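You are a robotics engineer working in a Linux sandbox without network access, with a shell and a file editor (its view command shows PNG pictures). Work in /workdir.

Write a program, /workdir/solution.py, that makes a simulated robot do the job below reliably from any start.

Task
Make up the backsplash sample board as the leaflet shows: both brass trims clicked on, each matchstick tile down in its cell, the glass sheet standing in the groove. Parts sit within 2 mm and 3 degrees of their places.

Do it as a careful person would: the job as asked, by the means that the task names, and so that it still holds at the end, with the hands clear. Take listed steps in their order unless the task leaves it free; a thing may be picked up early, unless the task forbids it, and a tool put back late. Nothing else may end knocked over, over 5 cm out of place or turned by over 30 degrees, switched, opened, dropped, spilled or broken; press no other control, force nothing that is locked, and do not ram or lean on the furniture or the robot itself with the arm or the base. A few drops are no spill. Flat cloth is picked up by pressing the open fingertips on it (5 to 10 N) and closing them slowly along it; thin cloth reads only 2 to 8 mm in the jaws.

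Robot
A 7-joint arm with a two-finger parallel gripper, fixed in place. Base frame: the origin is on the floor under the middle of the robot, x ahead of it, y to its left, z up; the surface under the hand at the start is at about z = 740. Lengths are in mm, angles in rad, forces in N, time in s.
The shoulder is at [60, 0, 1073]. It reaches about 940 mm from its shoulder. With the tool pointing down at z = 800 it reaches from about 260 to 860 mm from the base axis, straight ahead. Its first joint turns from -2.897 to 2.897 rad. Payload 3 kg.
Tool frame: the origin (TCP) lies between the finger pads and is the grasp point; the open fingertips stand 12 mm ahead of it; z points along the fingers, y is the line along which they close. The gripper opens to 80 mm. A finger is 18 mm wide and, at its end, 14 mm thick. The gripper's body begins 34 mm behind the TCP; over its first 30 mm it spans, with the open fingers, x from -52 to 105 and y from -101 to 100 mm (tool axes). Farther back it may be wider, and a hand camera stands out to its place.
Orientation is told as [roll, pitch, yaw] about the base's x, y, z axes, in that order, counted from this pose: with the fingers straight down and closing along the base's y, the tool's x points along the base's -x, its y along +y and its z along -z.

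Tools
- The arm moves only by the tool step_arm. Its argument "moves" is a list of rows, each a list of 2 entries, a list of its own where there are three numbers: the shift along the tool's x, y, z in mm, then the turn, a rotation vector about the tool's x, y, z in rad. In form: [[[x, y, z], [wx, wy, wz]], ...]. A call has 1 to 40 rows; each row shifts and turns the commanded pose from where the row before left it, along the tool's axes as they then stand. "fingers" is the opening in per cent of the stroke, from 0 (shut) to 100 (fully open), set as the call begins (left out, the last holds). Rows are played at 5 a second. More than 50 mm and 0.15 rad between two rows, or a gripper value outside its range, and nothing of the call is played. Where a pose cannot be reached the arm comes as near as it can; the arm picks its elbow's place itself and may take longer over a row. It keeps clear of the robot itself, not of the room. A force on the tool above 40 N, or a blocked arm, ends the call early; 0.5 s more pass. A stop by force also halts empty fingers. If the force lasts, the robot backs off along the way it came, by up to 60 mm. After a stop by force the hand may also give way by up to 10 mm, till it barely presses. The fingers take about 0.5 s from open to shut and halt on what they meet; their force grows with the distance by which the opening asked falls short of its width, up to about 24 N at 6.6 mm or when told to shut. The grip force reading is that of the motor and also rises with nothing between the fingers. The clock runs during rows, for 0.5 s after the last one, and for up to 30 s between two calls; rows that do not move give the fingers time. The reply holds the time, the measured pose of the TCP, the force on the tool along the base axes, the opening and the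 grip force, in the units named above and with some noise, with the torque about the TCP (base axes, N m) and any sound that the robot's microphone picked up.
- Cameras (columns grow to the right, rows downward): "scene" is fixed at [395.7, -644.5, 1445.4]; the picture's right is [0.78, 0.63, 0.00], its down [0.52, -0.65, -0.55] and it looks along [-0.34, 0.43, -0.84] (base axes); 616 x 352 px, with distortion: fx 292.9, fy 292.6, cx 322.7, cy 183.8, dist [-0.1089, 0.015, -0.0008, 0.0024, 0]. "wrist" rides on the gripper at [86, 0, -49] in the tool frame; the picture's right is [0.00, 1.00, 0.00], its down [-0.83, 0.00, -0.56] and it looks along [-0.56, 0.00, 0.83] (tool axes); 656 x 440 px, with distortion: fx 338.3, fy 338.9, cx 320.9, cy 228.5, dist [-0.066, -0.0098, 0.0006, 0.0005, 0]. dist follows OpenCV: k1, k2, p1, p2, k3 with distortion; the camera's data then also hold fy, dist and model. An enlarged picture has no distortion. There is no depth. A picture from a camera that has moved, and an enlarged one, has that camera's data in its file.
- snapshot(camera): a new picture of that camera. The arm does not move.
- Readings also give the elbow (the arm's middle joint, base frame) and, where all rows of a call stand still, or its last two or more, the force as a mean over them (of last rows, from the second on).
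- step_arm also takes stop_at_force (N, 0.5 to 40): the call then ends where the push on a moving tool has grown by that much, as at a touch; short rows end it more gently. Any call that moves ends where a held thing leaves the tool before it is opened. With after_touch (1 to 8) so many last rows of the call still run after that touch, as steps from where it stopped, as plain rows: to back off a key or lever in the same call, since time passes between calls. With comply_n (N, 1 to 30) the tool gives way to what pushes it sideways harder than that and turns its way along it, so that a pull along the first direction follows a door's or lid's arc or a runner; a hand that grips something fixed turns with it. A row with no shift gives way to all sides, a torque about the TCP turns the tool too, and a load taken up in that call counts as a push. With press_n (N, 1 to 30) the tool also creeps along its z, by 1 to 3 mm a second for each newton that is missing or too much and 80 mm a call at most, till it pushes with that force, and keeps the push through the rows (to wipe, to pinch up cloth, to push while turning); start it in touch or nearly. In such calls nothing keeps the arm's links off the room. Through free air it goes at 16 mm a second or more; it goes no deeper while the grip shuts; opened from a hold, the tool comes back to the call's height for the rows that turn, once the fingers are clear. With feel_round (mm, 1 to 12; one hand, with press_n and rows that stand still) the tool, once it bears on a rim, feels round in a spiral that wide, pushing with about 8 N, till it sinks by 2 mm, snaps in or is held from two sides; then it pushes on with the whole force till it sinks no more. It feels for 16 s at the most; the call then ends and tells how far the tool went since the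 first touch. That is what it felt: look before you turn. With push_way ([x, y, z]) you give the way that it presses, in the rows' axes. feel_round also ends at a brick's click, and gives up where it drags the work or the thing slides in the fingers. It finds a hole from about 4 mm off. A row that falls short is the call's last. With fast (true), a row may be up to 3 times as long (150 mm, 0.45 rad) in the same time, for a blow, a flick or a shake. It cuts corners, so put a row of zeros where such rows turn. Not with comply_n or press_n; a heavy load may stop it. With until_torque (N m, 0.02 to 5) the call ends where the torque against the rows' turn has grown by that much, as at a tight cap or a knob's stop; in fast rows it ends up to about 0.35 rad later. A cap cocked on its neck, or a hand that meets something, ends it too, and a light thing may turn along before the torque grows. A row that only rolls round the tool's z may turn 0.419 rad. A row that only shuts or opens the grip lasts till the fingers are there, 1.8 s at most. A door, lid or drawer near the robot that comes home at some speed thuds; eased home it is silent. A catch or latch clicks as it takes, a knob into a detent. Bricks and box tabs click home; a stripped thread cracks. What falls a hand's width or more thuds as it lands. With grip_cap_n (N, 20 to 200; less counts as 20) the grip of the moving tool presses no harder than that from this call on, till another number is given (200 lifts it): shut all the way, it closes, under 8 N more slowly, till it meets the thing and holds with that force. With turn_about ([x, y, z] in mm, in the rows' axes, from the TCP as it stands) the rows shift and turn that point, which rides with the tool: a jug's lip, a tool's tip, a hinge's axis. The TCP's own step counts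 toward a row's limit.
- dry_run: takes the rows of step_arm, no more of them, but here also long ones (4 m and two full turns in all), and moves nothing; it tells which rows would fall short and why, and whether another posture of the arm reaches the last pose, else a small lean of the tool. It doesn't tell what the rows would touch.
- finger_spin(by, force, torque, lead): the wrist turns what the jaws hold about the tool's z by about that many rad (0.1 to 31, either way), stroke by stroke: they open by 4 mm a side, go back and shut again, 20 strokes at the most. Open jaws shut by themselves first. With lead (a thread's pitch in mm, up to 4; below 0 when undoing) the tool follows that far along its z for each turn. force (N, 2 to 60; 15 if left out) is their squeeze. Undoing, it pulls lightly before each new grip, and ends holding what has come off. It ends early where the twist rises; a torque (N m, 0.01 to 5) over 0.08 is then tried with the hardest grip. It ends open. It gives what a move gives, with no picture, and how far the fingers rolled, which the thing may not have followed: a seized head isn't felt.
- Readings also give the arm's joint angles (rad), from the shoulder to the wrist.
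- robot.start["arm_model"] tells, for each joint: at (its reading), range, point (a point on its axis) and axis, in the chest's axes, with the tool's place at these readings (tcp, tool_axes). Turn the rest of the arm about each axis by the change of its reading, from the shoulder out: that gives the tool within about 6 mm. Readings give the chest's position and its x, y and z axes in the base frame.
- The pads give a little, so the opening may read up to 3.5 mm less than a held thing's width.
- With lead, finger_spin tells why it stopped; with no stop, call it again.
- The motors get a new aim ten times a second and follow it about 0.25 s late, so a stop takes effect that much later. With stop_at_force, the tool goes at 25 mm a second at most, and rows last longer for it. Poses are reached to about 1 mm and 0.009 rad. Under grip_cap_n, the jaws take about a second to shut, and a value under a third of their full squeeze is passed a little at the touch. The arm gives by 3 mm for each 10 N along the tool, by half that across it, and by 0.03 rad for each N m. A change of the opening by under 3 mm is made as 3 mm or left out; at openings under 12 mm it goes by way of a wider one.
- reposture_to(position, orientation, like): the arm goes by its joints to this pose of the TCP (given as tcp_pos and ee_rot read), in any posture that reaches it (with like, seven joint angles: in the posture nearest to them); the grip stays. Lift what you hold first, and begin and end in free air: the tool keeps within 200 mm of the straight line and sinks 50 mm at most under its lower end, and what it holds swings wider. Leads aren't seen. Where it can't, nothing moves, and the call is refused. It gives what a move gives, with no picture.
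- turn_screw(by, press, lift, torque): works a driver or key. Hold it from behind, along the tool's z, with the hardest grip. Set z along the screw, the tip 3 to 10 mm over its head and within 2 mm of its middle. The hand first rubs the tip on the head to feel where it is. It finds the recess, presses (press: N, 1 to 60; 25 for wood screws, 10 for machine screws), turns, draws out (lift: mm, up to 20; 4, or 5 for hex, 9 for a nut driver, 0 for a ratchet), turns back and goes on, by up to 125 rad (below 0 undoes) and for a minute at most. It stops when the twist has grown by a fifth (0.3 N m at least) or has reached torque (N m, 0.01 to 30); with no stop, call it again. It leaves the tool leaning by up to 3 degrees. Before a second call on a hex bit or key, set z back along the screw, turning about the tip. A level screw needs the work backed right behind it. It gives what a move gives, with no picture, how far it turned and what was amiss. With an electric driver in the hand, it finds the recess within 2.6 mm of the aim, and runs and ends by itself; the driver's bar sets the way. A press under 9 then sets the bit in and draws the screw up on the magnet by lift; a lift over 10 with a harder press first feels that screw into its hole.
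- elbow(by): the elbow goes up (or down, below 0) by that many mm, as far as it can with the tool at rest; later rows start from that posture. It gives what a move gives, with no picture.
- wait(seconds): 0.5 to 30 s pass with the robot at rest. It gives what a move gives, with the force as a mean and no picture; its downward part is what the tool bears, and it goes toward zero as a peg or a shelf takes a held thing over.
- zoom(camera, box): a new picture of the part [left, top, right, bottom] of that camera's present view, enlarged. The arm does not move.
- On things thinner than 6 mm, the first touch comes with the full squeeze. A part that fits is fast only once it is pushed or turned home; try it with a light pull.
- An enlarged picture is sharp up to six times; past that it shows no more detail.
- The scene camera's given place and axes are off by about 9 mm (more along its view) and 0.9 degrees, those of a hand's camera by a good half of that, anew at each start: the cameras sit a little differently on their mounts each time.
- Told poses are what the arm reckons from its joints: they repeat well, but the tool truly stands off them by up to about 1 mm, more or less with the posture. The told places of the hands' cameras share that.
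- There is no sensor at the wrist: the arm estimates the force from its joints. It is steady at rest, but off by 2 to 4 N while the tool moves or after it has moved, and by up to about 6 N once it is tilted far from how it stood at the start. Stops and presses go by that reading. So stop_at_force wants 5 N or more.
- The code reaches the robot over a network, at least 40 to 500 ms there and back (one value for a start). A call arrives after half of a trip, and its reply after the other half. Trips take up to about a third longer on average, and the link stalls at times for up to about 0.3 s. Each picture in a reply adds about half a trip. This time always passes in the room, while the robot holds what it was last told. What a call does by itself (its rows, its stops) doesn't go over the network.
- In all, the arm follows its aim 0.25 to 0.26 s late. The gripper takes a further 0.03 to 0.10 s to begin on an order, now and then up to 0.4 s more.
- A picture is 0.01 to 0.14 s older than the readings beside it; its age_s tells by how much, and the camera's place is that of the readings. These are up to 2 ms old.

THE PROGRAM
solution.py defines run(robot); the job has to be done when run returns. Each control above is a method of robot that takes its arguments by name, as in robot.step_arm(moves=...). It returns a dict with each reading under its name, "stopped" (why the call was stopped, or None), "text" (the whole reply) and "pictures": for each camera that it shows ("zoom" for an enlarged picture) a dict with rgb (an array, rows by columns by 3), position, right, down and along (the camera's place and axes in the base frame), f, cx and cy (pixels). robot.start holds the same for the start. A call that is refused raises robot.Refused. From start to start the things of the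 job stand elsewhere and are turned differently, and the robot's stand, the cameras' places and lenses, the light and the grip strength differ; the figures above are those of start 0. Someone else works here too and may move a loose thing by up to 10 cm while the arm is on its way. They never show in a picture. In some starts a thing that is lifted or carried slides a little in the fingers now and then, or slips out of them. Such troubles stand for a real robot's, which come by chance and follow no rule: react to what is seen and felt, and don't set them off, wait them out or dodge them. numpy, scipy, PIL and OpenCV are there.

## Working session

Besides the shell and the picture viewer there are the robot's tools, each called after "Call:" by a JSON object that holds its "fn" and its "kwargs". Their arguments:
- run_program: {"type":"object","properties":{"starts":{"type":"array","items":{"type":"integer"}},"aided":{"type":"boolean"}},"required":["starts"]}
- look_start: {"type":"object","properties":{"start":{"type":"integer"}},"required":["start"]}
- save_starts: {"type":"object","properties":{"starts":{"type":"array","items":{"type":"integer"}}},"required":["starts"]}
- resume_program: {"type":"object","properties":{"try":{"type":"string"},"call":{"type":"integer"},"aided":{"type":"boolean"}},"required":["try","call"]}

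Start 0 reads:
t: 0.0
tcp_pos: [400.8, 89.9, 1075.5]
ee_rot: [0.001, 0.0, -0.002]
force: [0.0, 0.0, 0.0]
torque: [0.0, 0.0, 0.0]
width: 80.0
grasp_force: 0.0
joint angles: [0.255, -0.621, 0.003, 2.649, 0.003, 1.112, 0.257]
elbow: [-52.9, -29.0, 1378.1]
chest position: [0.1, 0.1, 1072.9]
chest axes: [[1.0, 0.0, 0.0], [0.0, 1.0, 0.0], [0.0, 0.0, 1.0]]
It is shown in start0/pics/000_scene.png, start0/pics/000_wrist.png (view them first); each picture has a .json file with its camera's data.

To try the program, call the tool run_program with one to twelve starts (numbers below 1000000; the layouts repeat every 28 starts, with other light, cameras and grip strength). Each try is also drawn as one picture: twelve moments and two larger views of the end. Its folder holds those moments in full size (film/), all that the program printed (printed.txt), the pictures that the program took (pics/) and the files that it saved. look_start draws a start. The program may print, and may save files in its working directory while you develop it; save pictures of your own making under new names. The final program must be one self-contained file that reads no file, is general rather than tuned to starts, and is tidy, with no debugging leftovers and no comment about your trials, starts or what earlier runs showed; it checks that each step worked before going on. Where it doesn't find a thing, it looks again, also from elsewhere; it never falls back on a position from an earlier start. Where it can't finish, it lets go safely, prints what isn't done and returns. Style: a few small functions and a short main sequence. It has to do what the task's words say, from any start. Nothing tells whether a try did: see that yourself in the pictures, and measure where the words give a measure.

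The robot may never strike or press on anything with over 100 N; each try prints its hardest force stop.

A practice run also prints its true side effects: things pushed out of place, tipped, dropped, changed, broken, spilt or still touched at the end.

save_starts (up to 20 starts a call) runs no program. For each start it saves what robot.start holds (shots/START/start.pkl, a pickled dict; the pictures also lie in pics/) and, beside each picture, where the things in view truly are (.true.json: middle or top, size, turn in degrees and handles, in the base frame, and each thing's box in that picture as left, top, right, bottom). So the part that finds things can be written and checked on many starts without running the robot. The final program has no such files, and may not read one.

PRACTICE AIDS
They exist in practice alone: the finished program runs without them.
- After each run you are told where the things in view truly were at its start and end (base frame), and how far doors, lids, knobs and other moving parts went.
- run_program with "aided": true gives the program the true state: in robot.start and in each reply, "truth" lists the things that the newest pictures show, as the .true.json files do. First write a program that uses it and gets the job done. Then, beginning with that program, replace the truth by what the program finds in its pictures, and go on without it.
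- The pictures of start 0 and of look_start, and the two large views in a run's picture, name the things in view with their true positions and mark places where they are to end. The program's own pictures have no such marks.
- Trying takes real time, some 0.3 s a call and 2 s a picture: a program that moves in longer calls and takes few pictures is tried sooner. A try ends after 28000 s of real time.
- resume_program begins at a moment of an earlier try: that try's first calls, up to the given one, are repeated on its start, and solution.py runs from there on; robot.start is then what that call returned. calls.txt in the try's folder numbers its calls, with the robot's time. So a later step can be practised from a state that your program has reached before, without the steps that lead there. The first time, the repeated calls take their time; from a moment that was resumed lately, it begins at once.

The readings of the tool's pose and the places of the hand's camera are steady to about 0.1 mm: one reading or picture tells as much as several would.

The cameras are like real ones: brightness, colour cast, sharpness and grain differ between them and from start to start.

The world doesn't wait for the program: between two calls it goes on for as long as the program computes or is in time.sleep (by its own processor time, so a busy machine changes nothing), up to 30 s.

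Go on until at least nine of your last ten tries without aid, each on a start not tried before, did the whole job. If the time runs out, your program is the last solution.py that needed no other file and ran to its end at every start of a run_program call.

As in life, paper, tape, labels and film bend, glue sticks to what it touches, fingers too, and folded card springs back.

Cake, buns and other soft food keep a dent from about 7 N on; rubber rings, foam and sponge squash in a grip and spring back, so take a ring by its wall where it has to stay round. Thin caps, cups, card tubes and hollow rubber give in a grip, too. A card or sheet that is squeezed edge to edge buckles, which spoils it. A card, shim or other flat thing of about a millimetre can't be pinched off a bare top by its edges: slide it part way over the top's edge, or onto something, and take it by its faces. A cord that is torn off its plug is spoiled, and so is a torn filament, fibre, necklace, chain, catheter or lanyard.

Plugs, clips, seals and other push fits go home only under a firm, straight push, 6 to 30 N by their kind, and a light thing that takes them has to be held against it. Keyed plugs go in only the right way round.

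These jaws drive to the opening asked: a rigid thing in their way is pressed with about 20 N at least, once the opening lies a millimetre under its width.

```bash
cd /workdir; ls -laR . | head -50; cat start0/pics/*.json; nproc; free -g; python3 -c "import numpy, scipy, cv2, PIL; print(numpy.__version__, scipy.__version__, cv2.__version__, PIL.__version__)"
```

```text
.:
total 16
drwxr-xr-x  4 agent agent 4096 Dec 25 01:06 .
drwxr-xr-x 22 root  root  4096 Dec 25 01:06 ..
drwxr-xr-x  2 agent agent 4096 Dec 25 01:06 pics
drwxr-xr-x  3 agent agent 4096 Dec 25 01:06 start0

./pics:
total 8
drwxr-xr-x 2 agent agent 4096 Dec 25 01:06 .
drwxr-xr-x 4 agent agent 4096 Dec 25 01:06 ..

./start0:
total 12
drwxr-xr-x 3 agent agent 4096 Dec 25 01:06 .
drwxr-xr-x 4 agent agent 4096 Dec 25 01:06 ..
drwxr-xr-x 2 agent agent 4096 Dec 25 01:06 pics

./start0/pics:
total 724
drwxr-xr-x 2 agent agent   4096 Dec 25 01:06 .
drwxr-xr-x 3 agent agent   4096 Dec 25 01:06 ..
-rw-r--r-- 1 agent agent    272 Jan  1  1970 000_scene.json
-rw-r--r-- 1 agent agent 337804 Jan  1  1970 000_scene.png
-rw-r--r-- 1 agent agent    271 Jan  1  1970 000_wrist.json
-rw-r--r-- 1 agent agent 383216 Jan  1  1970 000_wrist.png
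{"position": [395.7, -644.5, 1445.4], "right": [0.7804, 0.6253, 0.0], "down": [0.523, -0.6527, -0.548], "along": [-0.3427, 0.4277, -0.8365], "f": 292.9, "cx": 322.7, "cy": 183.8, "fy": 292.6, "dist": [-0.1089, 0.015, -0.0008, 0.0024, 0], "model": "radial", "age_s": 0.102}{"position": [315.5, 89.9, 1124.9], "right": [-0.0001, 1.0, 0.0013], "down": [0.8267, -0.0006, 0.5626], "along": [0.5626, 0.0011, -0.8267], "f": 338.3, "cx": 320.9, "cy": 228.5, "fy": 338.9, "dist": [-0.066, -0.0098, 0.0006, 0.0005, 0], "model": "radial", "age_s": 0.127}2
               total        used        free      shared  buff/cache   available
Mem:               3           0           3           0           0           3
Swap:              0           0           0
2.3.5 1.16.1 4.12.0 12.3.0
```

View /workdir/start0/pics/000_scene.png

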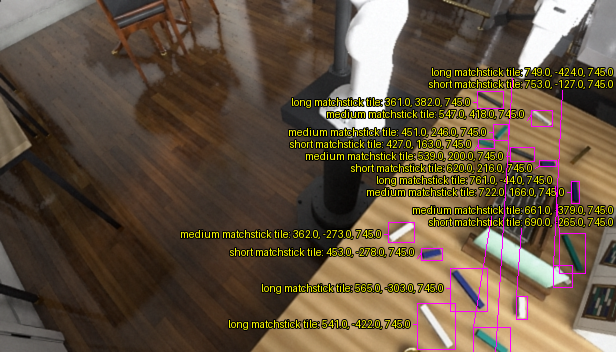

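View /workdir/start0/pics/000_wrist.png

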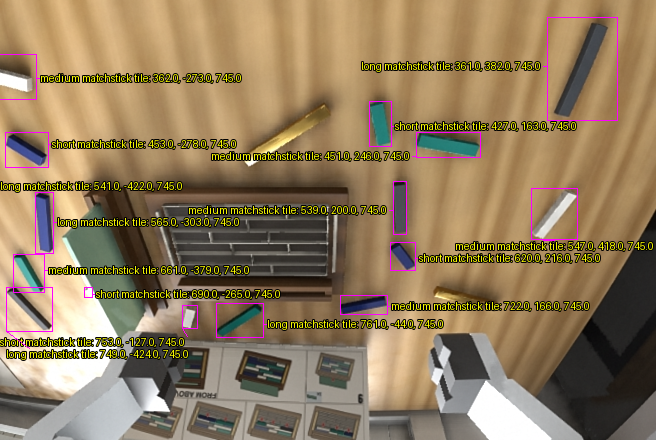

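Call:
{"fn": "save_starts", "kwargs": {"starts": [0,1,2,3,4,5,6,7,8,9,10,11,12,13]}}

```text
shots/0: start.pkl, pics/000_scene.true.json, pics/000_wrist.true.json
shots/1: start.pkl, pics/000_scene.true.json, pics/000_wrist.true.json
shots/2: start.pkl, pics/000_scene.true.json, pics/000_wrist.true.json
shots/3: start.pkl, pics/000_scene.true.json, pics/000_wrist.true.json
shots/4: start.pkl, pics/000_scene.true.json, pics/000_wrist.true.json
shots/5: start.pkl, pics/000_scene.true.json, pics/000_wrist.true.json
shots/6: start.pkl, pics/000_scene.true.json, pics/000_wrist.true.json
shots/7: start.pkl, pics/000_scene.true.json, pics/000_wrist.true.json
shots/8: start.pkl, pics/000_scene.true.json, pics/000_wrist.true.json
shots/9: start.pkl, pics/000_scene.true.json, pics/000_wrist.true.json
shots/10: start.pkl, pics/000_scene.true.json, pics/000_wrist.true.json
shots/11: start.pkl, pics/000_scene.true.json, pics/000_wrist.true.json
shots/12: start.pkl, pics/000_scene.true.json, pics/000_wrist.true.json
shots/13: start.pkl, pics/000_scene.true.json, pics/000_wrist.true.json
```

Call:
{"fn": "look_start", "kwargs": {"start": 1}}

```text
t: 0.0
tcp_pos: [363.6, -289.3, 1086.9]
ee_rot: [0.0, -0.002, 0.002]
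force: [0.0, 0.0, 0.0]
torque: [0.0, 0.0, 0.0]
width: 80.0
grasp_force: 0.0
joint angles: [0.133, -0.59, -0.794, 2.428, -0.44, 1.187, -0.396]
elbow: [-59.0, -75.1, 1368.0]
chest position: [0.0, -0.0, 1073.1]
chest axes: [[1.0, 0.0004, 0.0], [-0.0004, 1.0, 0.0], [0.0, 0.0, 1.0]]
pictures: runs/002_start1/pics/000_scene.png, runs/002_start1/pics/000_wrist.png
```

```bash
cd /workdir; ls -R shots/0 runs; cat shots/0/pics/000_wrist.true.json; echo; cat shots/0/pics/000_scene.true.json | head -c 600; python3 -c "
import pickle
d=pickle.load(open('shots/0/start.pkl','rb'))
for k,v in d.items():
    if k=='pictures':
        for c,p in v.items(): print(c,{a:(b if a!='rgb' else b.shape) for a,b in p.items()})
    else: print(k,v)
"
```

```text
runs:
002_start1

runs/002_start1:
pics

runs/002_start1/pics:
000_scene.json
000_scene.png
000_wrist.json
000_wrist.png

shots/0:
pics
start.pkl

shots/0/pics:
000_scene.json
000_scene.png
000_scene.true.json
000_wrist.json
000_wrist.png
000_wrist.true.json
{"time_s": 0.0, "things": [{"name": "medium matchstick tile", "centre": [451.0, 246.0, 745.0], "size": [74.0, 15.0, 10.0], "yaw": 81.0, "tilt": 0, "foot_top_z": [740.0, 750.0], "box": [416, 132, 480, 157]}, {"name": "short matchstick tile", "centre": [690.0, -265.0, 745.0], "size": [48.0, 15.0, 10.0], "yaw": 112.0, "tilt": 0, "foot_top_z": [740.0, 750.0], "box": [84, 287, 92, 297]}, {"name": "medium matchstick tile", "centre": [722.0, 166.0, 745.0], "size": [74.0, 15.0, 10.0], "yaw": 106.0, "tilt": 0, "foot_top_z": [740.0, 750.0], "box": [340, 295, 387, 314]}, {"name": "long matchstick tile", "centre": [541.0, -422.0, 745.0], "size": [100.0, 15.0, 10.0], "yaw": -23.0, "tilt": 0, "foot_top_z": [740.0, 750.0], "box": [-41, 178, -17, 239]}, {"name": "long matchstick tile", "centre": [361.0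, 382.0, 745.0], "size": [100.0, 15.0, 10.0], "yaw": 173.0, "tilt": 0, "foot_top_z": [740.0, 750.0], "box": [547, 17, 617, 120]}, {"name": "short matchstick tile", "centre": [620.0, 216.0, 745.0], "size": [48.0, 15.0, 10.0], "yaw": -143.0, "tilt": 0, "foot_top_z": [740.0, 750.0], "box": [390, 242, 415, 270]}, {"name": "medium matchstick tile", "centre": [661.0, -379.0, 745.0], "size": [74.0, 15.0, 10.0], "yaw": -1.0, "tilt": 0, "foot_top_z": [740.0, 750.0], "box": [13, 254, 44, 292]}, {"name": "medium matchstick tile", "centre": [362.0, -273.0, 745.0], "size": [74.0, 15.0, 10.0], "yaw": -108.0, "tilt": 0, "foot_top_z": [740.0, 750.0], "box": [-31, 54, 36, 99]}, {"name": "medium matchstick tile", "centre": [539.0, 200.0, 745.0], "size": [74.0, 15.0, 10.0], "yaw": -171.0, "tilt": 0, "foot_top_z": [740.0, 750.0], "box": [393, 181, 406, 234]}, {"name": "medium matchstick tile", "centre": [547.0, 418.0, 745.0], "size": [74.0, 15.0, 10.0], "yaw": 162.0, "tilt": 0, "foot_top_z": [740.0, 750.0], "box": [531, 188, 577, 239]}, {"name": "short matchstick tile", "centre": [427.0, 163.0, 745.0], "size": [48.0, 15.0, 10.0], "yaw": 16.0, "tilt": 0, "foot_top_z": [740.0, 750.0], "box": [369, 101, 391, 146]}, {"name": "long matchstick tile", "centre": [761.0, -44.0, 745.0], "size": [100.0, 15.0, 10.0], "yaw": -49.0, "tilt": 0, "foot_top_z": [740.0, 750.0], "box": [216, 303, 263, 337]}, {"name": "long matchstick tile", "centre": [565.0, -303.0, 745.0], "size": [100.0, 15.0, 10.0], "yaw": -22.0, "tilt": 0, "foot_top_z": [740.0, 750.0], "box": [35, 192, 53, 253]}, {"name": "short matchstick tile", "centre": [753.0, -127.0, 745.0], "size": [48.0, 15.0, 10.0], "yaw": -21.0, "tilt": 0, "foot_top_z": [740.0, 750.0], "box": [182, 305, 197, 328]}, {"name": "long matchstick tile", "centre": [749.0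, -424.0, 745.0], "size": [100.0, 15.0, 10.0], "yaw": 15.0, "tilt": 0, "foot_top_z": [740.0, 750.0], "box": [6, 287, 52, 331]}, {"name": "short matchstick tile", "centre": [453.0, -278.0, 745.0], "size": [48.0, 15.0, 10.0], "yaw": 51.0, "tilt": 0, "foot_top_z": [740.0, 750.0], "box": [5, 132, 48, 167]}]}
{"time_s": 0.0, "things": [{"name": "medium matchstick tile", "centre": [451.0, 246.0, 745.0], "size": [74.0, 15.0, 10.0], "yaw": 81.0, "tilt": 0, "foot_top_z": [740.0, 750.0], "box": [493, 124, 508, 140]}, {"name": "short matchstick tile", "centre": [690.0, -265.0, 745.0], "size": [48.0, 15.0, 10.0], "yaw": 112.0, "tilt": 0, "foot_top_z": [740.0, 750.0], "box": [516, 296, 527, 319]}, {"name": "medium matchstick tile", "centre": [722.0, 166.0, 745.0], "size": [74.0, 15.0, 10.0], "yaw": 106.0, "tilt": 0, "foot_top_z": [740.0, 750.0], "box": [571, 181, 579, 203]}, {"name": "long matchstick tile"stopped None
text t: 0.0
tcp_pos: [400.8, 89.9, 1075.5]
ee_rot: [0.001, 0.0, -0.002]
force: [0.0, 0.0, 0.0]
torque: [0.0, 0.0, 0.0]
width: 80.0
grasp_force: 0.0
joint angles: [0.255, -0.621, 0.003, 2.649, 0.003, 1.112, 0.257]
elbow: [-52.9, -29.0, 1378.1]
chest position: [0.1, 0.1, 1072.9]
chest axes: [[1.0, 0.0, 0.0], [0.0, 1.0, 0.0], [0.0, 0.0, 1.0]]
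t 0.0
tcp_pos [400.8, 89.9, 1075.5]
ee_rot [0.001, 0.0, -0.002]
force [0.0, 0.0, 0.0]
torque [0.0, 0.0, 0.0]
width 80.0
grasp_force 0.0
joint angles [0.255, -0.621, 0.003, 2.649, 0.003, 1.112, 0.257]
elbow [-52.9, -29.0, 1378.1]
chest position [0.1, 0.1, 1072.9]
chest axes [[1.0, 0.0, 0.0], [0.0, 1.0, 0.0], [0.0, 0.0, 1.0]]
scene {'position': array([ 395.7, -644.5, 1445.4]), 'right': array([0.7804, 0.6253, 0.    ]), 'down': array([ 0.523 , -0.6527, -0.548 ]), 'along': array([-0.3427,  0.4277, -0.8365]), 'f': 292.9, 'cx': 322.7, 'cy': 183.8, 'fy': 292.6, 'dist': array([-0.1089,  0.015 , -0.0008,  0.0024,  0.    ]), 'model': 'radial', 'age_s': 0.102, 'rgb': (352, 616, 3)}
wrist {'position': array([ 315.5,   89.9, 1124.9]), 'right': array([-1.0e-04,  1.0e+00,  1.3e-03]), 'down': array([ 8.267e-01, -6.000e-04,  5.626e-01]), 'along': array([ 0.5626,  0.0011, -0.8267]), 'f': 338.3, 'cx': 320.9, 'cy': 228.5, 'fy': 338.9, 'dist': array([-0.066 , -0.0098,  0.0006,  0.0005,  0.    ]), 'model': 'radial', 'age_s': 0.127, 'rgb': (440, 656, 3)}
arm_model {'at': [0.25395, -0.62064, 0.00367, 2.64871, 0.00314, 1.11265, 0.25639], 'range': [[-2.86234, 2.86234], [-1.72788, 1.72788], [-2.86234, 2.86234], [0.10472, 3.03687], [-2.86234, 2.86234], [-0.57596, 3.12414], [-3.64774, 2.07694]], 'point': [[60.0, 0.0, 0.0], [60.0, 0.0, 0.0], [-117.9, -46.2, 257.1], [-53.0, -29.0, 305.0], [315.5, 67.6, 209.5], [315.5, 67.6, 209.5], [400.8, 89.9, 102.6]], 'axis': [[0.0, 0.0, 1.0], [-0.2513, 0.9679, 0.0], [-0.5629, -0.1461, 0.8135], [-0.2541, 0.9672, -0.0021], [0.868, 0.2271, -0.4415], [-0.2527, 0.9675, 0.0008], [0.0007, 0.001, -1.0]], 'slides': [False, False, False, False, False, False, False], 'tcp': [400.8, 90.0, 2.6], 'tool_axes': [[-1.0, 0.0009, -0.0007], [0.0009, 1.0, 0.001], [0.0007, 0.001, -1.0]]}
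```

View /workdir/runs/002_start1/pics/000_wrist.png

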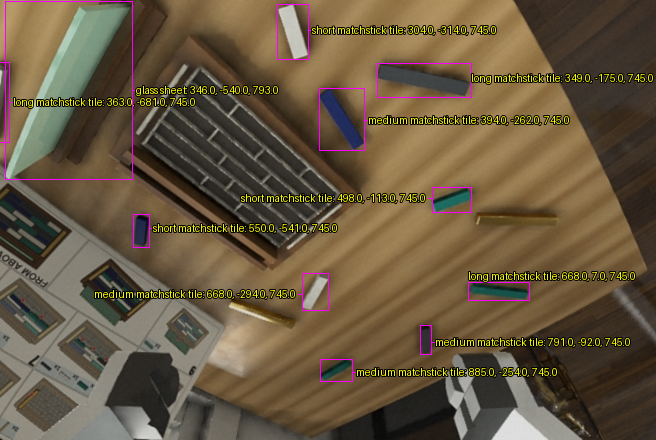

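View /workdir/runs/002_start1/pics/000_scene.png

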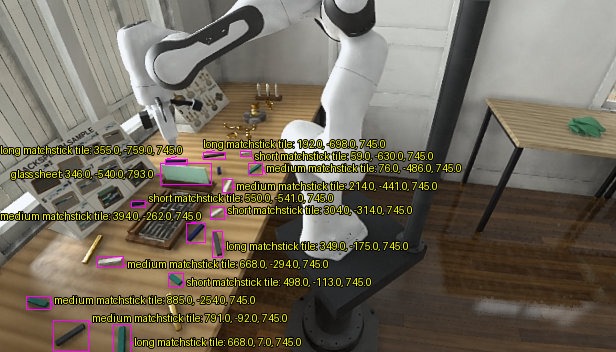

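```bash
cd /workdir; mkdir -p dev v; cat > dev/mont.py <<'E'
import pickle, numpy as np, cv2, sys
def mont(ims, cols):
    h=max(i.shape[0] for i in ims); w=max(i.shape[1] for i in ims)
    rows=(len(ims)+cols-1)//cols
    M=np.zeros((rows*h,cols*w,3),np.uint8)
    for k,i in enumerate(ims):
        M[k//cols*h:k//cols*h+i.shape[0],k%cols*w:k%cols*w+i.shape[1]]=i
    return M
if __name__=='__main__':
    cam=sys.argv[1]; ss=sys.argv[3:]
    ims=[]
    for s in ss:
        d=pickle.load(open(f'shots/{s}/start.pkl','rb'))
        im=d['pictures'][cam]['rgb'][:,:,::-1].copy()
        cv2.putText(im,s,(5,20),0,0.7,(0,255,255),2)
        ims.append(im)
    cv2.imwrite(sys.argv[2],mont(ims,3))
E
python3 dev/mont.py wrist v/a.png 0 1 2 3 4 5 6 7 8; python3 dev/mont.py scene v/b.png 0 1 2 3 4 5 6 7 8
python3 - <<'E'
import json,pickle
for s in range(14):
    d=pickle.load(open(f'shots/{s}/start.pkl','rb'))
    T={}
    for c in ('scene','wrist'):
        for t in json.load(open(f'shots/{s}/pics/000_{c}.true.json'))['things']:
            T[tuple(t['centre'])]=t
    from collections import Counter
    print(s,d['tcp_pos'],d['ee_rot'],d['chest position'],dict(Counter(t['name'] for t in T.values())))
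    for t in T.values():
        if 'tile' not in t['name']: print('   ',t)
E
```

```text
0 [400.8, 89.9, 1075.5] [0.001, 0.0, -0.002] [0.1, 0.1, 1072.9] {'medium matchstick tile': 6, 'short matchstick tile': 5, 'long matchstick tile': 5}
1 [363.6, -289.3, 1086.9] [0.0, -0.002, 0.002] [0.0, -0.0, 1073.1] {'medium matchstick tile': 6, 'short matchstick tile': 4, 'long matchstick tile': 5, 'glass sheet': 1}
    {'name': 'glass sheet', 'centre': [346.0, -540.0, 793.0], 'size': [200.0, 6.0, 90.0], 'yaw': -44.0, 'tilt': 0, 'foot_top_z': [748.0, 838.0], 'box': [5, 1, 132, 179]}
2 [412.2, -258.4, 993.0] [0.0, 0.0, 0.0] [0.0, -0.1, 1073.0] {'medium matchstick tile': 6, 'short matchstick tile': 5, 'long matchstick tile': 5}
3 [451.3, -7.2, 985.6] [0.0, 0.0, 0.0] [-0.0, -0.1, 1073.1] {'medium matchstick tile': 6, 'short matchstick tile': 5, 'long matchstick tile': 5}
4 [346.2, 429.7, 1074.0] [0.0, 0.0, 0.0] [-0.1, 0.0, 1073.0] {'medium matchstick tile': 6, 'short matchstick tile': 5, 'long matchstick tile': 5}
5 [349.2, -294.8, 1037.2] [0.0, 0.0, 0.0] [-0.1, 0.0, 1073.2] {'medium matchstick tile': 6, 'short matchstick tile': 5, 'long matchstick tile': 5}
6 [446.1, -206.6, 985.8] [0.0, 0.0, 0.0] [0.1, 0.1, 1072.9] {'medium matchstick tile': 6, 'short matchstick tile': 5, 'long matchstick tile': 5}
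7 [475.1, -172.8, 1079.3] [0.0, 0.0, 0.0] [0.0, -0.2, 1073.0] {'medium matchstick tile': 6, 'short matchstick tile': 5, 'long matchstick tile': 5}
8 [392.3, 285.4, 996.6] [0.0, 0.0, 0.0] [-0.0, -0.1, 1073.0] {'medium matchstick tile': 6, 'short matchstick tile': 5, 'long matchstick tile': 5}
9 [348.7, -148.0, 1037.2] [0.0, -0.002, 0.0] [0.2, 0.0, 1073.0] {'medium matchstick tile': 6, 'short matchstick tile': 5, 'long matchstick tile': 5}
10 [425.2, -109.7, 990.2] [0.0, 0.0, 0.0] [0.1, 0.1, 1073.0] {'medium matchstick tile': 6, 'short matchstick tile': 5, 'long matchstick tile': 5}
11 [31.1, 499.6, 1014.6] [0.0, 0.0, 0.0] [0.2, 0.1, 1072.9] {'medium matchstick tile': 6, 'short matchstick tile': 5, 'long matchstick tile': 5}
12 [474.5, -102.4, 1000.9] [0.0, 0.0, 0.0] [0.0, -0.0, 1073.0] {'medium matchstick tile': 6, 'short matchstick tile': 5, 'long matchstick tile': 5}
13 [524.4, -6.4, 1016.9] [-0.002, 0.0, 0.002] [-0.1, -0.1, 1072.9] {'medium matchstick tile': 6, 'short matchstick tile': 5, 'long matchstick tile': 5}
```

View /workdir/v/a.png

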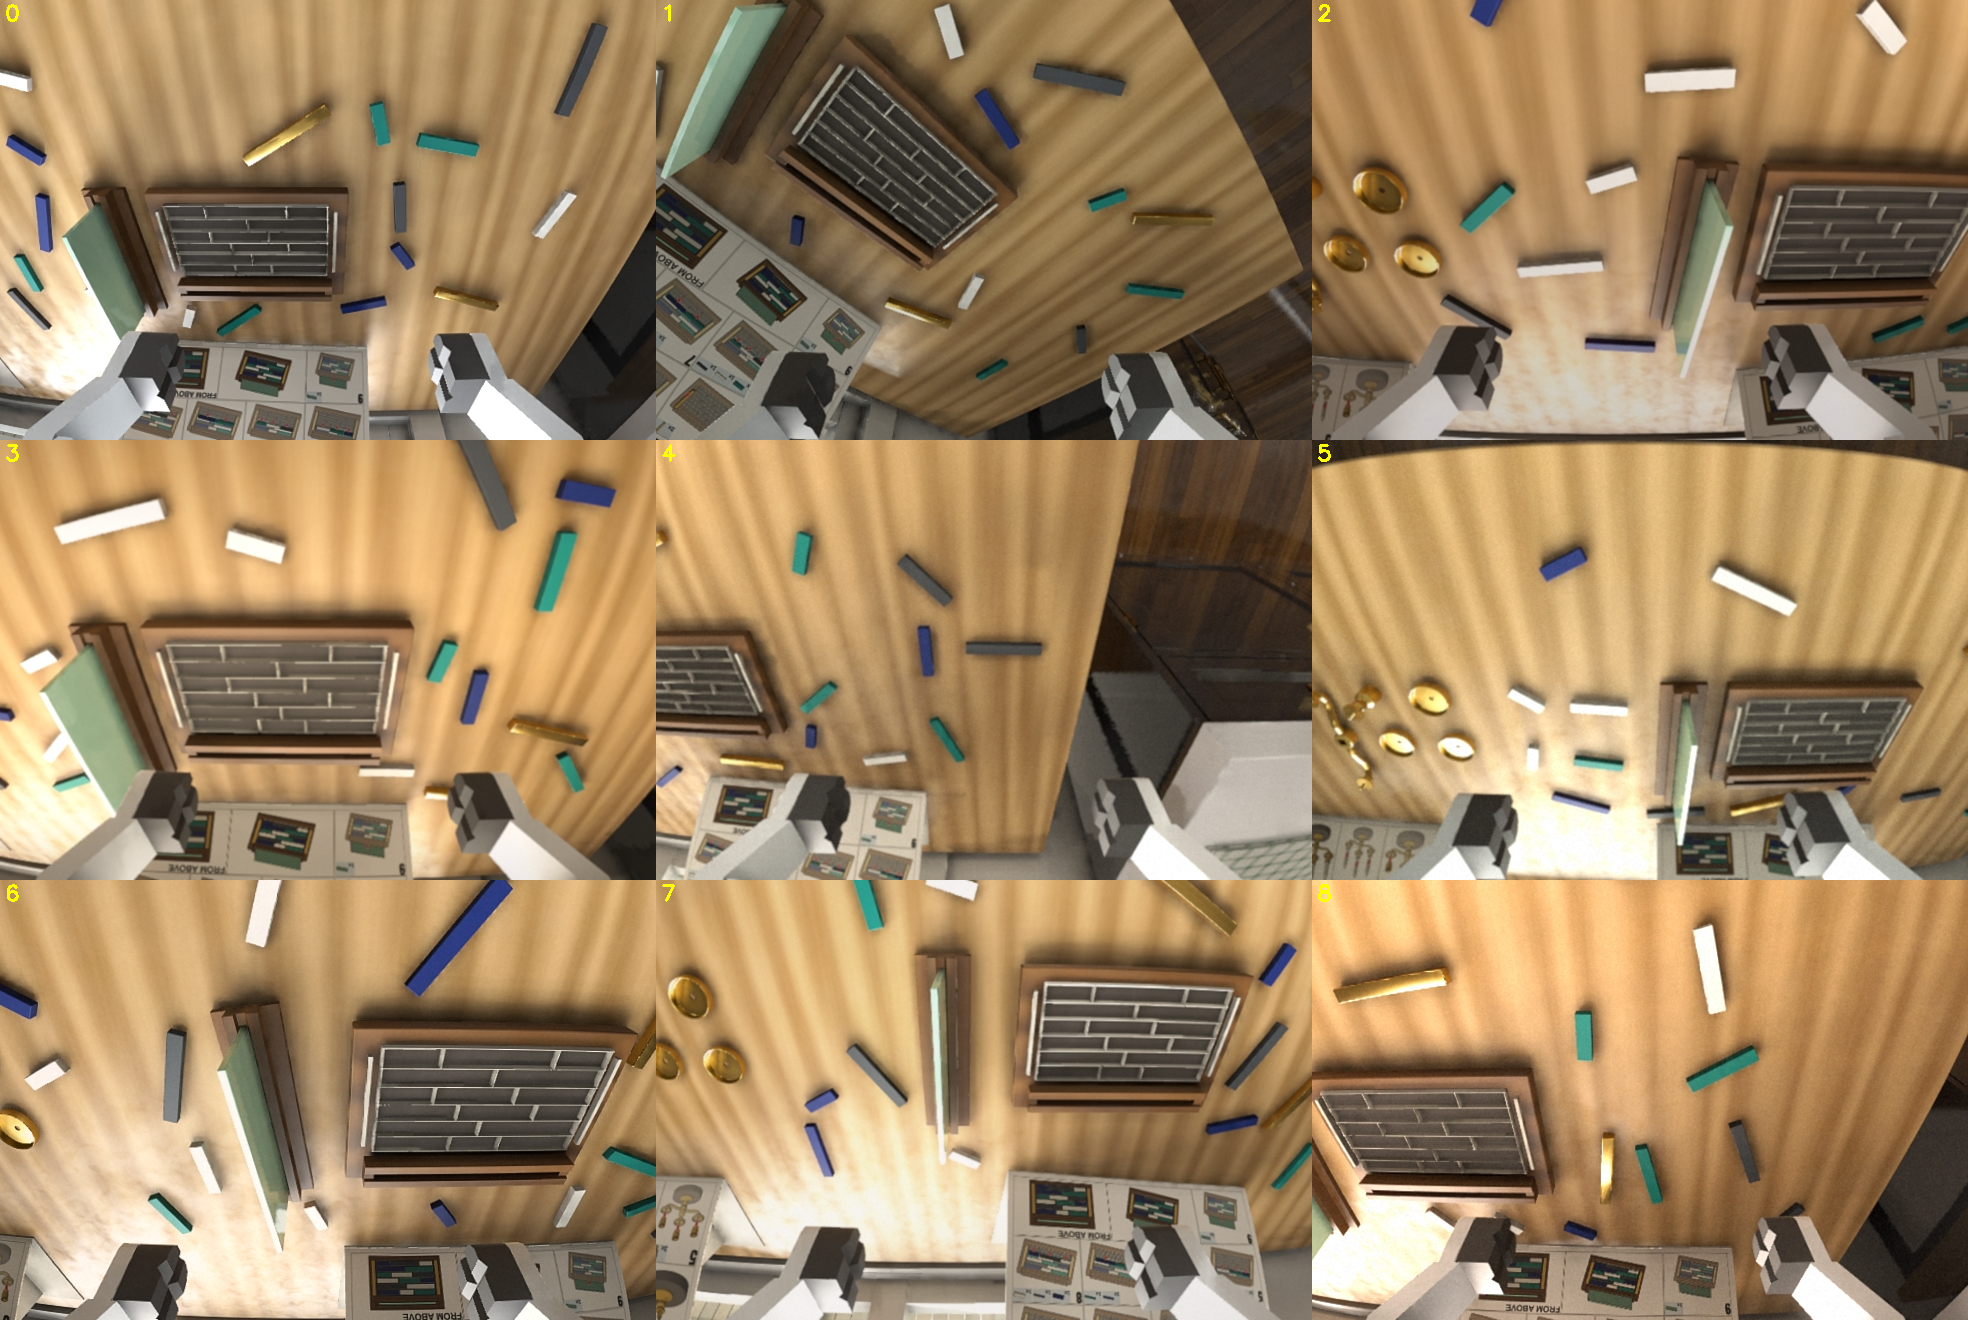

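View /workdir/v/b.png

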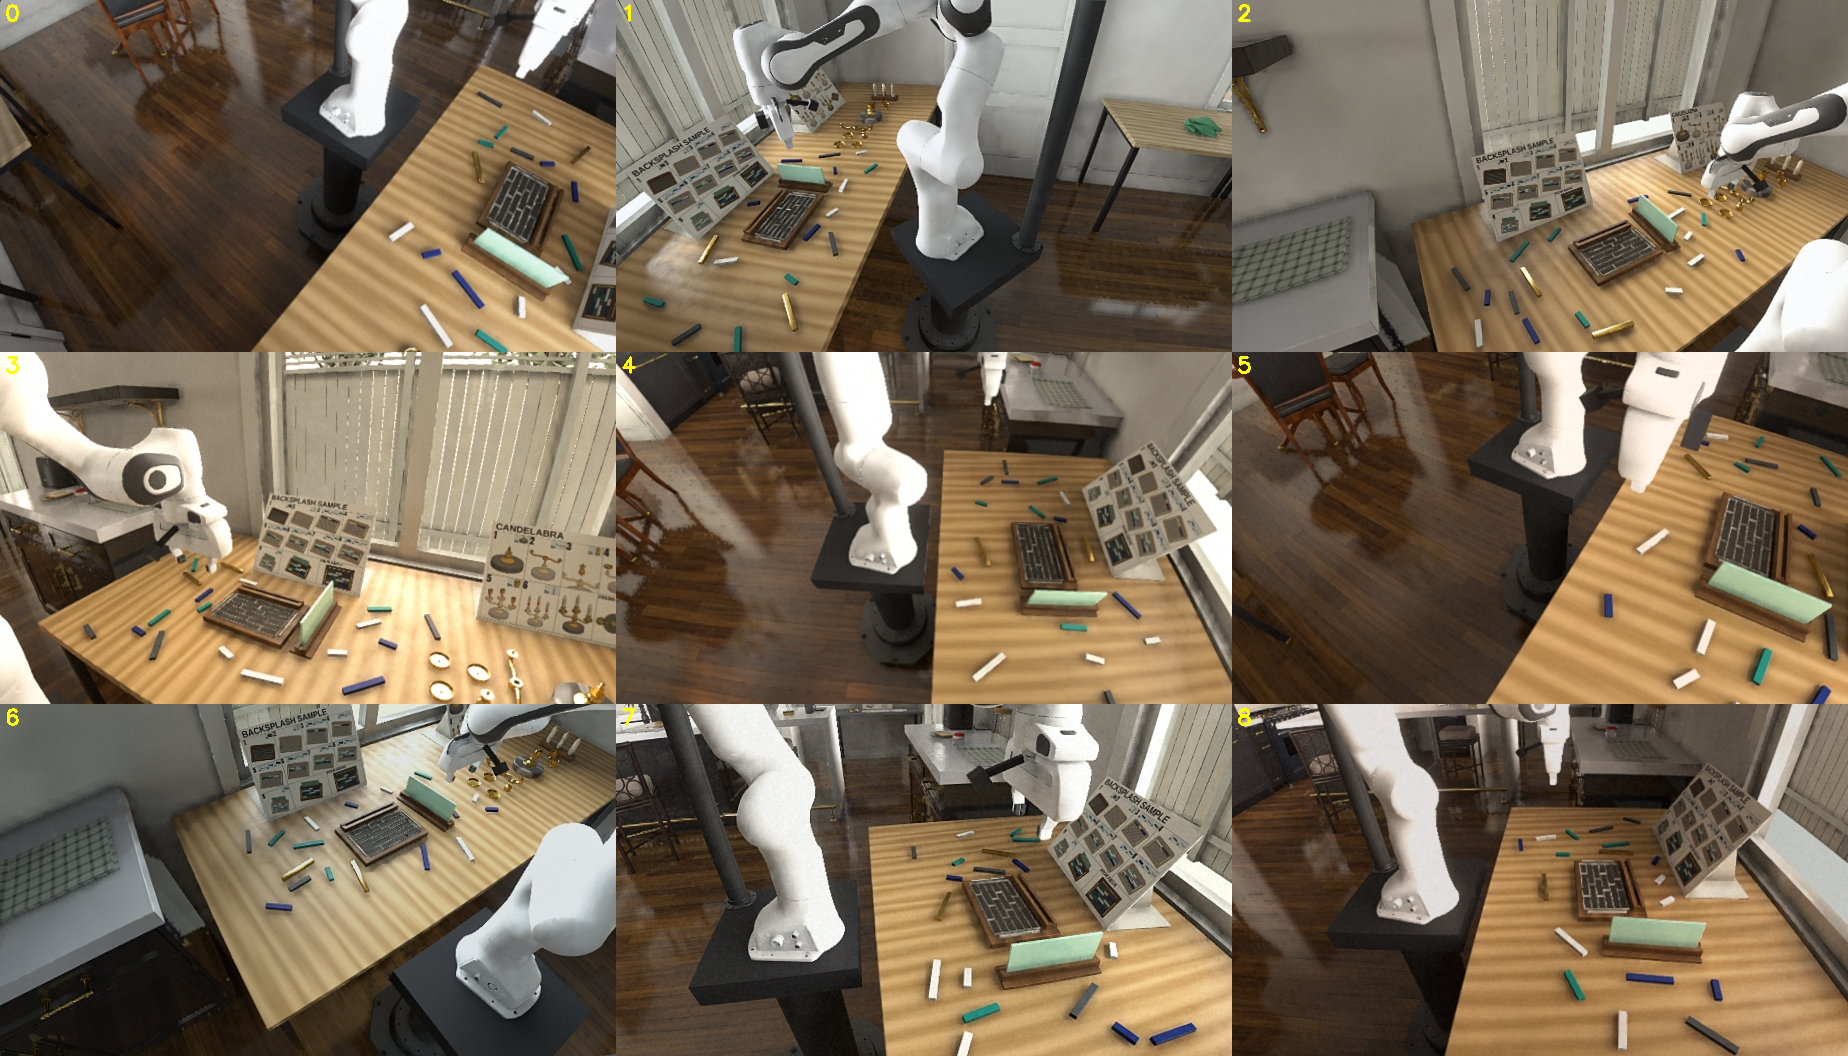

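Call:
{"fn": "save_starts", "kwargs": {"starts": [14,15,16,17,18,19,20,21,22,23,24,25,26,27,28,29]}}

```text
shots/14: start.pkl, pics/000_scene.true.json, pics/000_wrist.true.json
shots/15: start.pkl, pics/000_scene.true.json, pics/000_wrist.true.json
shots/16: start.pkl, pics/000_scene.true.json, pics/000_wrist.true.json
shots/17: start.pkl, pics/000_scene.true.json, pics/000_wrist.true.json
shots/18: start.pkl, pics/000_scene.true.json, pics/000_wrist.true.json
shots/19: start.pkl, pics/000_scene.true.json, pics/000_wrist.true.json
shots/20: start.pkl, pics/000_scene.true.json, pics/000_wrist.true.json
shots/21: start.pkl, pics/000_scene.true.json, pics/000_wrist.true.json
shots/22: start.pkl, pics/000_scene.true.json, pics/000_wrist.true.json
shots/23: start.pkl, pics/000_scene.true.json, pics/000_wrist.true.json
shots/24: start.pkl, pics/000_scene.true.json, pics/000_wrist.true.json
shots/25: start.pkl, pics/000_scene.true.json, pics/000_wrist.true.json
shots/26: start.pkl, pics/000_scene.true.json, pics/000_wrist.true.json
shots/27: start.pkl, pics/000_scene.true.json, pics/000_wrist.true.json
shots/28: start.pkl, pics/000_scene.true.json, pics/000_wrist.true.json
shots/29: start.pkl, pics/000_scene.true.json, pics/000_wrist.true.json
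```

```bash
cd /workdir; python3 dev/mont.py wrist v/a.png 9 10 11 12 13 14 15 16 17 18 19 20; python3 dev/mont.py wrist v/b.png 21 22 23 24 25 26 27 28 29
python3 - <<'E'
import json,pickle,numpy as np
for s in range(30):
    d=pickle.load(open(f'shots/{s}/start.pkl','rb'))
    T={}
    for c in ('scene','wrist'):
        for t in json.load(open(f'shots/{s}/pics/000_{c}.true.json'))['things']:
            T[tuple(t['centre'])]=t
    from collections import Counter
    P=np.array([t['centre'] for t in T.values()])
    r=np.hypot(P[:,0]-60,P[:,1]); a=np.degrees(np.arctan2(P[:,1],P[:,0]-60))
    print(s,d['tcp_pos'],d['joint angles'],len(T),'r',int(r.min()),int(r.max()),'az',int(a.min()),int(a.max()),set(P[:,2]))
    for t in T.values():
        if 'tile' not in t['name']: print('   ',t)
    w=d['pictures']['wrist']; print('      ',w['rgb'].shape,w['f'],w['cx'],w['cy'],w['dist'],np.round(w['position']-d['tcp_pos'],1),w['along'])
E
```

```text
0 [400.8, 89.9, 1075.5] [0.255, -0.621, 0.003, 2.649, 0.003, 1.112, 0.257] 16 r 401 809 az -42 51 {np.float64(745.0)}
       (440, 656, 3) 338.3 320.9 228.5 [-0.066  -0.0098  0.0006  0.0005  0.    ] [-85.3   0.   49.4] [ 0.5626  0.0011 -0.8267]
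1 [363.6, -289.3, 1086.9] [0.133, -0.59, -0.794, 2.428, -0.44, 1.187, -0.396] 16 r 337 863 az -90 0 {np.float64(745.0), np.float64(793.0)}
    {'name': 'glass sheet', 'centre': [346.0, -540.0, 793.0], 'size': [200.0, 6.0, 90.0], 'yaw': -44.0, 'tilt': 0, 'foot_top_z': [748.0, 838.0], 'box': [5, 1, 132, 179]}
       (440, 656, 3) 338.3 320.9 228.5 [-0.066  -0.0098  0.0006  0.0005  0.    ] [-86.8  -0.3  49.4] [ 0.5636  0.0018 -0.826 ]
2 [412.2, -258.4, 993.0] [0.354, -0.394, -0.983, 2.522, -0.421, 0.892, -0.316] 16 r 281 781 az -54 48 {np.float64(745.0)}
       (440, 656, 3) 338.3 320.9 228.5 [-0.066  -0.0098  0.0006  0.0005  0.    ] [-85.9  -0.9  49.3] [ 0.5612  0.0016 -0.8277]
3 [451.3, -7.2, 985.6] [-0.007, -0.353, -0.012, 2.686, -0.005, 0.808, -0.014] 16 r 340 870 az -43 52 {np.float64(745.0)}
       (440, 656, 3) 338.3 320.9 228.5 [-0.066  -0.0098  0.0006  0.0005  0.    ] [-87.    0.1  49.2] [ 0.5622  0.0018 -0.8271]
4 [346.2, 429.7, 1074.0] [0.963, -0.094, 0.017, 2.171, 0.002, 1.065, 0.981] 16 r 223 813 az -50 48 {np.float64(745.0)}
       (440, 656, 3) 338.3 320.9 228.5 [-0.066  -0.0098  0.0006  0.0005  0.    ] [-86.4  -0.5  49.2] [ 0.5627  0.0009 -0.8267]
5 [349.2, -294.8, 1037.2] [0.098, -0.553, -0.846, 2.529, -0.469, 1.054, -0.422] 16 r 370 872 az -50 44 {np.float64(745.0)}
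       (440, 656, 3) 338.3 320.9 228.5 [-0.066  -0.0098  0.0006  0.0005  0.    ] [-86.5  -0.7  49.4] [ 5.625e-01 -4.000e-04 -8.268e-01]
6 [446.1, -206.6, 985.8] [0.515, -0.379, -1.005, 2.527, -0.419, 0.869, -0.176] 16 r 347 771 az -52 41 {np.float64(745.0)}
       (440, 656, 3) 338.3 320.9 228.5 [-0.066  -0.0098  0.0006  0.0005  0.    ] [-86.   -0.9  49.5] [ 0.5634  0.0029 -0.8263]
7 [475.1, -172.8, 1079.3] [-0.016, -0.319, -0.354, 2.372, -0.124, 1.075, -0.295] 16 r 320 816 az -52 49 {np.float64(745.0)}
       (440, 656, 3) 338.3 320.9 228.5 [-0.066  -0.0098  0.0006  0.0005  0.    ] [-85.8   1.   49.5] [ 0.562  -0.001  -0.8272]
8 [392.3, 285.4, 996.6] [0.695, -0.227, 0.016, 2.531, 0.005, 0.838, 0.705] 16 r 371 820 az -38 54 {np.float64(745.0)}
       (440, 656, 3) 338.3 320.9 228.5 [-0.066  -0.0098  0.0006  0.0005  0.    ] [-86.5  -0.9  49.3] [ 0.5625  0.0014 -0.8268]
9 [348.7, -148.0, 1037.2] [-0.393, -0.686, -0.082, 2.793, -0.061, 1.033, -0.424] 16 r 312 842 az -59 45 {np.float64(745.0)}
       (440, 656, 3) 338.3 320.9 228.5 [-0.066  -0.0098  0.0006  0.0005  0.    ] [-85.6  -0.2  49.2] [ 0.5629 -0.0015 -0.8265]
10 [425.2, -109.7, 990.2] [-0.091, -0.401, -0.208, 2.707, -0.11, 0.831, -0.208] 16 r 346 831 az -47 36 {np.float64(745.0)}
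       (440, 656, 3) 338.3 320.9 228.5 [-0.066  -0.0098  0.0006  0.0005  0.    ] [-85.9  -0.9  49.3] [ 0.5623 -0.0009 -0.8269]
11 [31.1, 499.6, 1014.6] [1.267, -0.077, 0.36, 2.309, 0.035, 0.904, 1.604] 16 r 451 859 az 2 81 {np.float64(745.0)}
       (440, 656, 3) 338.3 320.9 228.5 [-0.066  -0.0098  0.0006  0.0005  0.    ] [-85.6   0.9  49.3] [ 5.612e-01  4.000e-04 -8.278e-01]
12 [474.5, -102.4, 1000.9] [0.03, -0.278, -0.272, 2.559, -0.098, 0.853, -0.168] 16 r 308 786 az -49 53 {np.float64(745.0)}
       (440, 656, 3) 338.3 320.9 228.5 [-0.066  -0.0098  0.0006  0.0005  0.    ] [-85.2  -0.6  49.6] [ 0.5636  0.0012 -0.8261]
13 [524.4, -6.4, 1016.9] [-0.014, -0.18, 0.002, 2.424, -0.002, 0.897, -0.014] 16 r 309 799 az -39 62 {np.float64(745.0)}
       (440, 656, 3) 338.3 320.9 228.5 [-0.066  -0.0098  0.0006  0.0005  0.    ] [-85.6   0.1  49.2] [ 0.5637 -0.0017 -0.826 ]
14 [389.5, 129.0, 1074.3] [0.436, -0.614, -0.058, 2.646, -0.038, 1.108, 0.405] 16 r 341 880 az -48 52 {np.float64(745.0)}
       (440, 656, 3) 338.3 320.9 228.5 [-0.066  -0.0098  0.0006  0.0005  0.    ] [-85.4  -0.2  49.4] [ 5.622e-01  1.000e-04 -8.270e-01]
15 [372.3, -76.9, 1067.7] [-0.066, -0.737, -0.161, 2.737, -0.119, 1.138, -0.136] 16 r 241 748 az -37 48 {np.float64(745.0)}
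       (440, 656, 3) 338.3 320.9 228.5 [-0.066  -0.0098  0.0006  0.0005  0.    ] [-85.3   0.6  49. ] [ 0.5616  0.001  -0.8274]
16 [379.2, 308.3, 1043.6] [0.766, -0.279, 0.002, 2.45, -0.002, 0.969, 0.771] 16 r 334 789 az -44 44 {np.float64(745.0)}
       (440, 656, 3) 338.3 320.9 228.5 [-0.066  -0.0098  0.0006  0.0005  0.    ] [-86.7   0.   49.1] [ 0.5641 -0.0022 -0.8256]
17 [423.1, 121.4, 1073.5] [0.311, -0.511, 0.01, 2.573, 0.007, 1.08, 0.318] 16 r 413 825 az 13 92 {np.float64(745.0)}
       (440, 656, 3) 338.3 320.9 228.5 [-0.066  -0.0098  0.0006  0.0005  0.    ] [-85.9  -1.1  49.8] [ 5.618e-01 -3.000e-04 -8.273e-01]
18 [423.2, 237.6, 1051.9] [0.55, -0.319, 0.028, 2.466, 0.01, 0.993, 0.571] 16 r 426 867 az -45 40 {np.float64(745.0)}
       (440, 656, 3) 338.3 320.9 228.5 [-0.066  -0.0098  0.0006  0.0005  0.    ] [-86.6   0.6  49.5] [ 5.634e-01  2.000e-04 -8.262e-01]
19 [335.2, 410.1, 994.3] [0.972, -0.061, 0.007, 2.354, 0.0, 0.848, 0.979] 16 r 404 883 az -36 43 {np.float64(745.0)}
       (440, 656, 3) 338.3 320.9 228.5 [-0.066  -0.0098  0.0006  0.0005  0.    ] [-86.6  -0.7  49.3] [ 5.633e-01 -1.000e-04 -8.262e-01]
20 [391.9, 400.2, 1000.6] [0.878, 0.002, 0.0, 2.258, 0.0, 0.88, 0.88] 16 r 335 778 az -41 39 {np.float64(745.0)}
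       (440, 656, 3) 338.3 320.9 228.5 [-0.066  -0.0098  0.0006  0.0005  0.    ] [-86.7  -0.7  49.3] [ 5.639e-01 -8.000e-04 -8.258e-01]
21 [139.6, 381.2, 996.8] [1.339, -0.38, 0.028, 2.677, 0.014, 0.845, 1.356] 16 r 397 829 az -4 90 {np.float64(745.0)}
       (440, 656, 3) 338.3 320.9 228.5 [-0.066  -0.0098  0.0006  0.0005  0.    ] [-86.7   0.4  49.4] [ 0.5619 -0.0011 -0.8273]
22 [478.1, 82.0, 1015.2] [0.194, -0.293, 0.0, 2.543, 0.0, 0.892, 0.194] 16 r 361 850 az -57 46 {np.float64(745.0)}
       (440, 656, 3) 338.3 320.9 228.5 [-0.066  -0.0098  0.0006  0.0005  0.    ] [-85.5  -0.7  49.4] [ 5.620e-01  4.000e-04 -8.272e-01]
23 [365.3, -177.8, 1081.0] [-0.503, -0.621, -0.023, 2.635, -0.014, 1.129, -0.513] 16 r 322 805 az -46 42 {np.float64(745.0)}
       (440, 656, 3) 338.3 320.9 228.5 [-0.066  -0.0098  0.0006  0.0005  0.    ] [-86.3  -0.8  49.3] [ 0.562  -0.0009 -0.8271]
24 [405.9, -140.8, 1010.0] [-0.169, -0.468, -0.22, 2.704, -0.126, 0.901, -0.286] 16 r 375 834 az -39 42 {np.float64(745.0)}
       (440, 656, 3) 338.3 320.9 228.5 [-0.066  -0.0098  0.0006  0.0005  0.    ] [-86.4   0.5  49.3] [ 5.628e-01  6.000e-04 -8.266e-01]
25 [473.3, -130.0, 1050.4] [-0.016, -0.333, -0.278, 2.471, -0.106, 0.993, -0.22] 16 r 353 878 az -41 42 {np.float64(745.0)}
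       (440, 656, 3) 338.3 320.9 228.5 [-0.066  -0.0098  0.0006  0.0005  0.    ] [-86.8   0.2  49.1] [ 0.5628  0.0016 -0.8266]
26 [477.7, 82.6, 1026.5] [0.192, -0.311, 0.003, 2.527, 0.002, 0.927, 0.194] 16 r 284 830 az -52 41 {np.float64(745.0)}
       (440, 656, 3) 338.3 320.9 228.5 [-0.066  -0.0098  0.0006  0.0005  0.    ] [-86.7  -0.4  49.7] [ 5.589e-01  1.000e-04 -8.293e-01]
27 [388.8, 289.6, 987.8] [0.71, -0.209, 0.012, 2.539, 0.002, 0.813, 0.719] 16 r 336 813 az -50 46 {np.float64(745.0)}
       (440, 656, 3) 338.3 320.9 228.5 [-0.066  -0.0098  0.0006  0.0005  0.    ] [-85.3   0.2  49.3] [ 5.631e-01 -2.000e-04 -8.264e-01]
28 [456.5, -24.4, 989.3] [-0.045, -0.34, -0.016, 2.663, -0.007, 0.817, -0.056] 16 r 401 809 az -42 51 {np.float64(745.0)}
       (440, 656, 3) 338.3 320.9 228.5 [-0.066  -0.0098  0.0006  0.0005  0.    ] [-86.1   1.   49.2] [ 5.623e-01  2.000e-04 -8.269e-01]
29 [340.0, -157.6, 1087.3] [-0.229, -0.768, -0.251, 2.693, -0.187, 1.206, -0.344] 16 r 337 863 az -90 0 {np.float64(745.0)}
       (440, 656, 3) 338.3 320.9 228.5 [-0.066  -0.0098  0.0006  0.0005  0.    ] [-86.3  -0.9  49.6] [ 0.5617  0.001  -0.8273]
```

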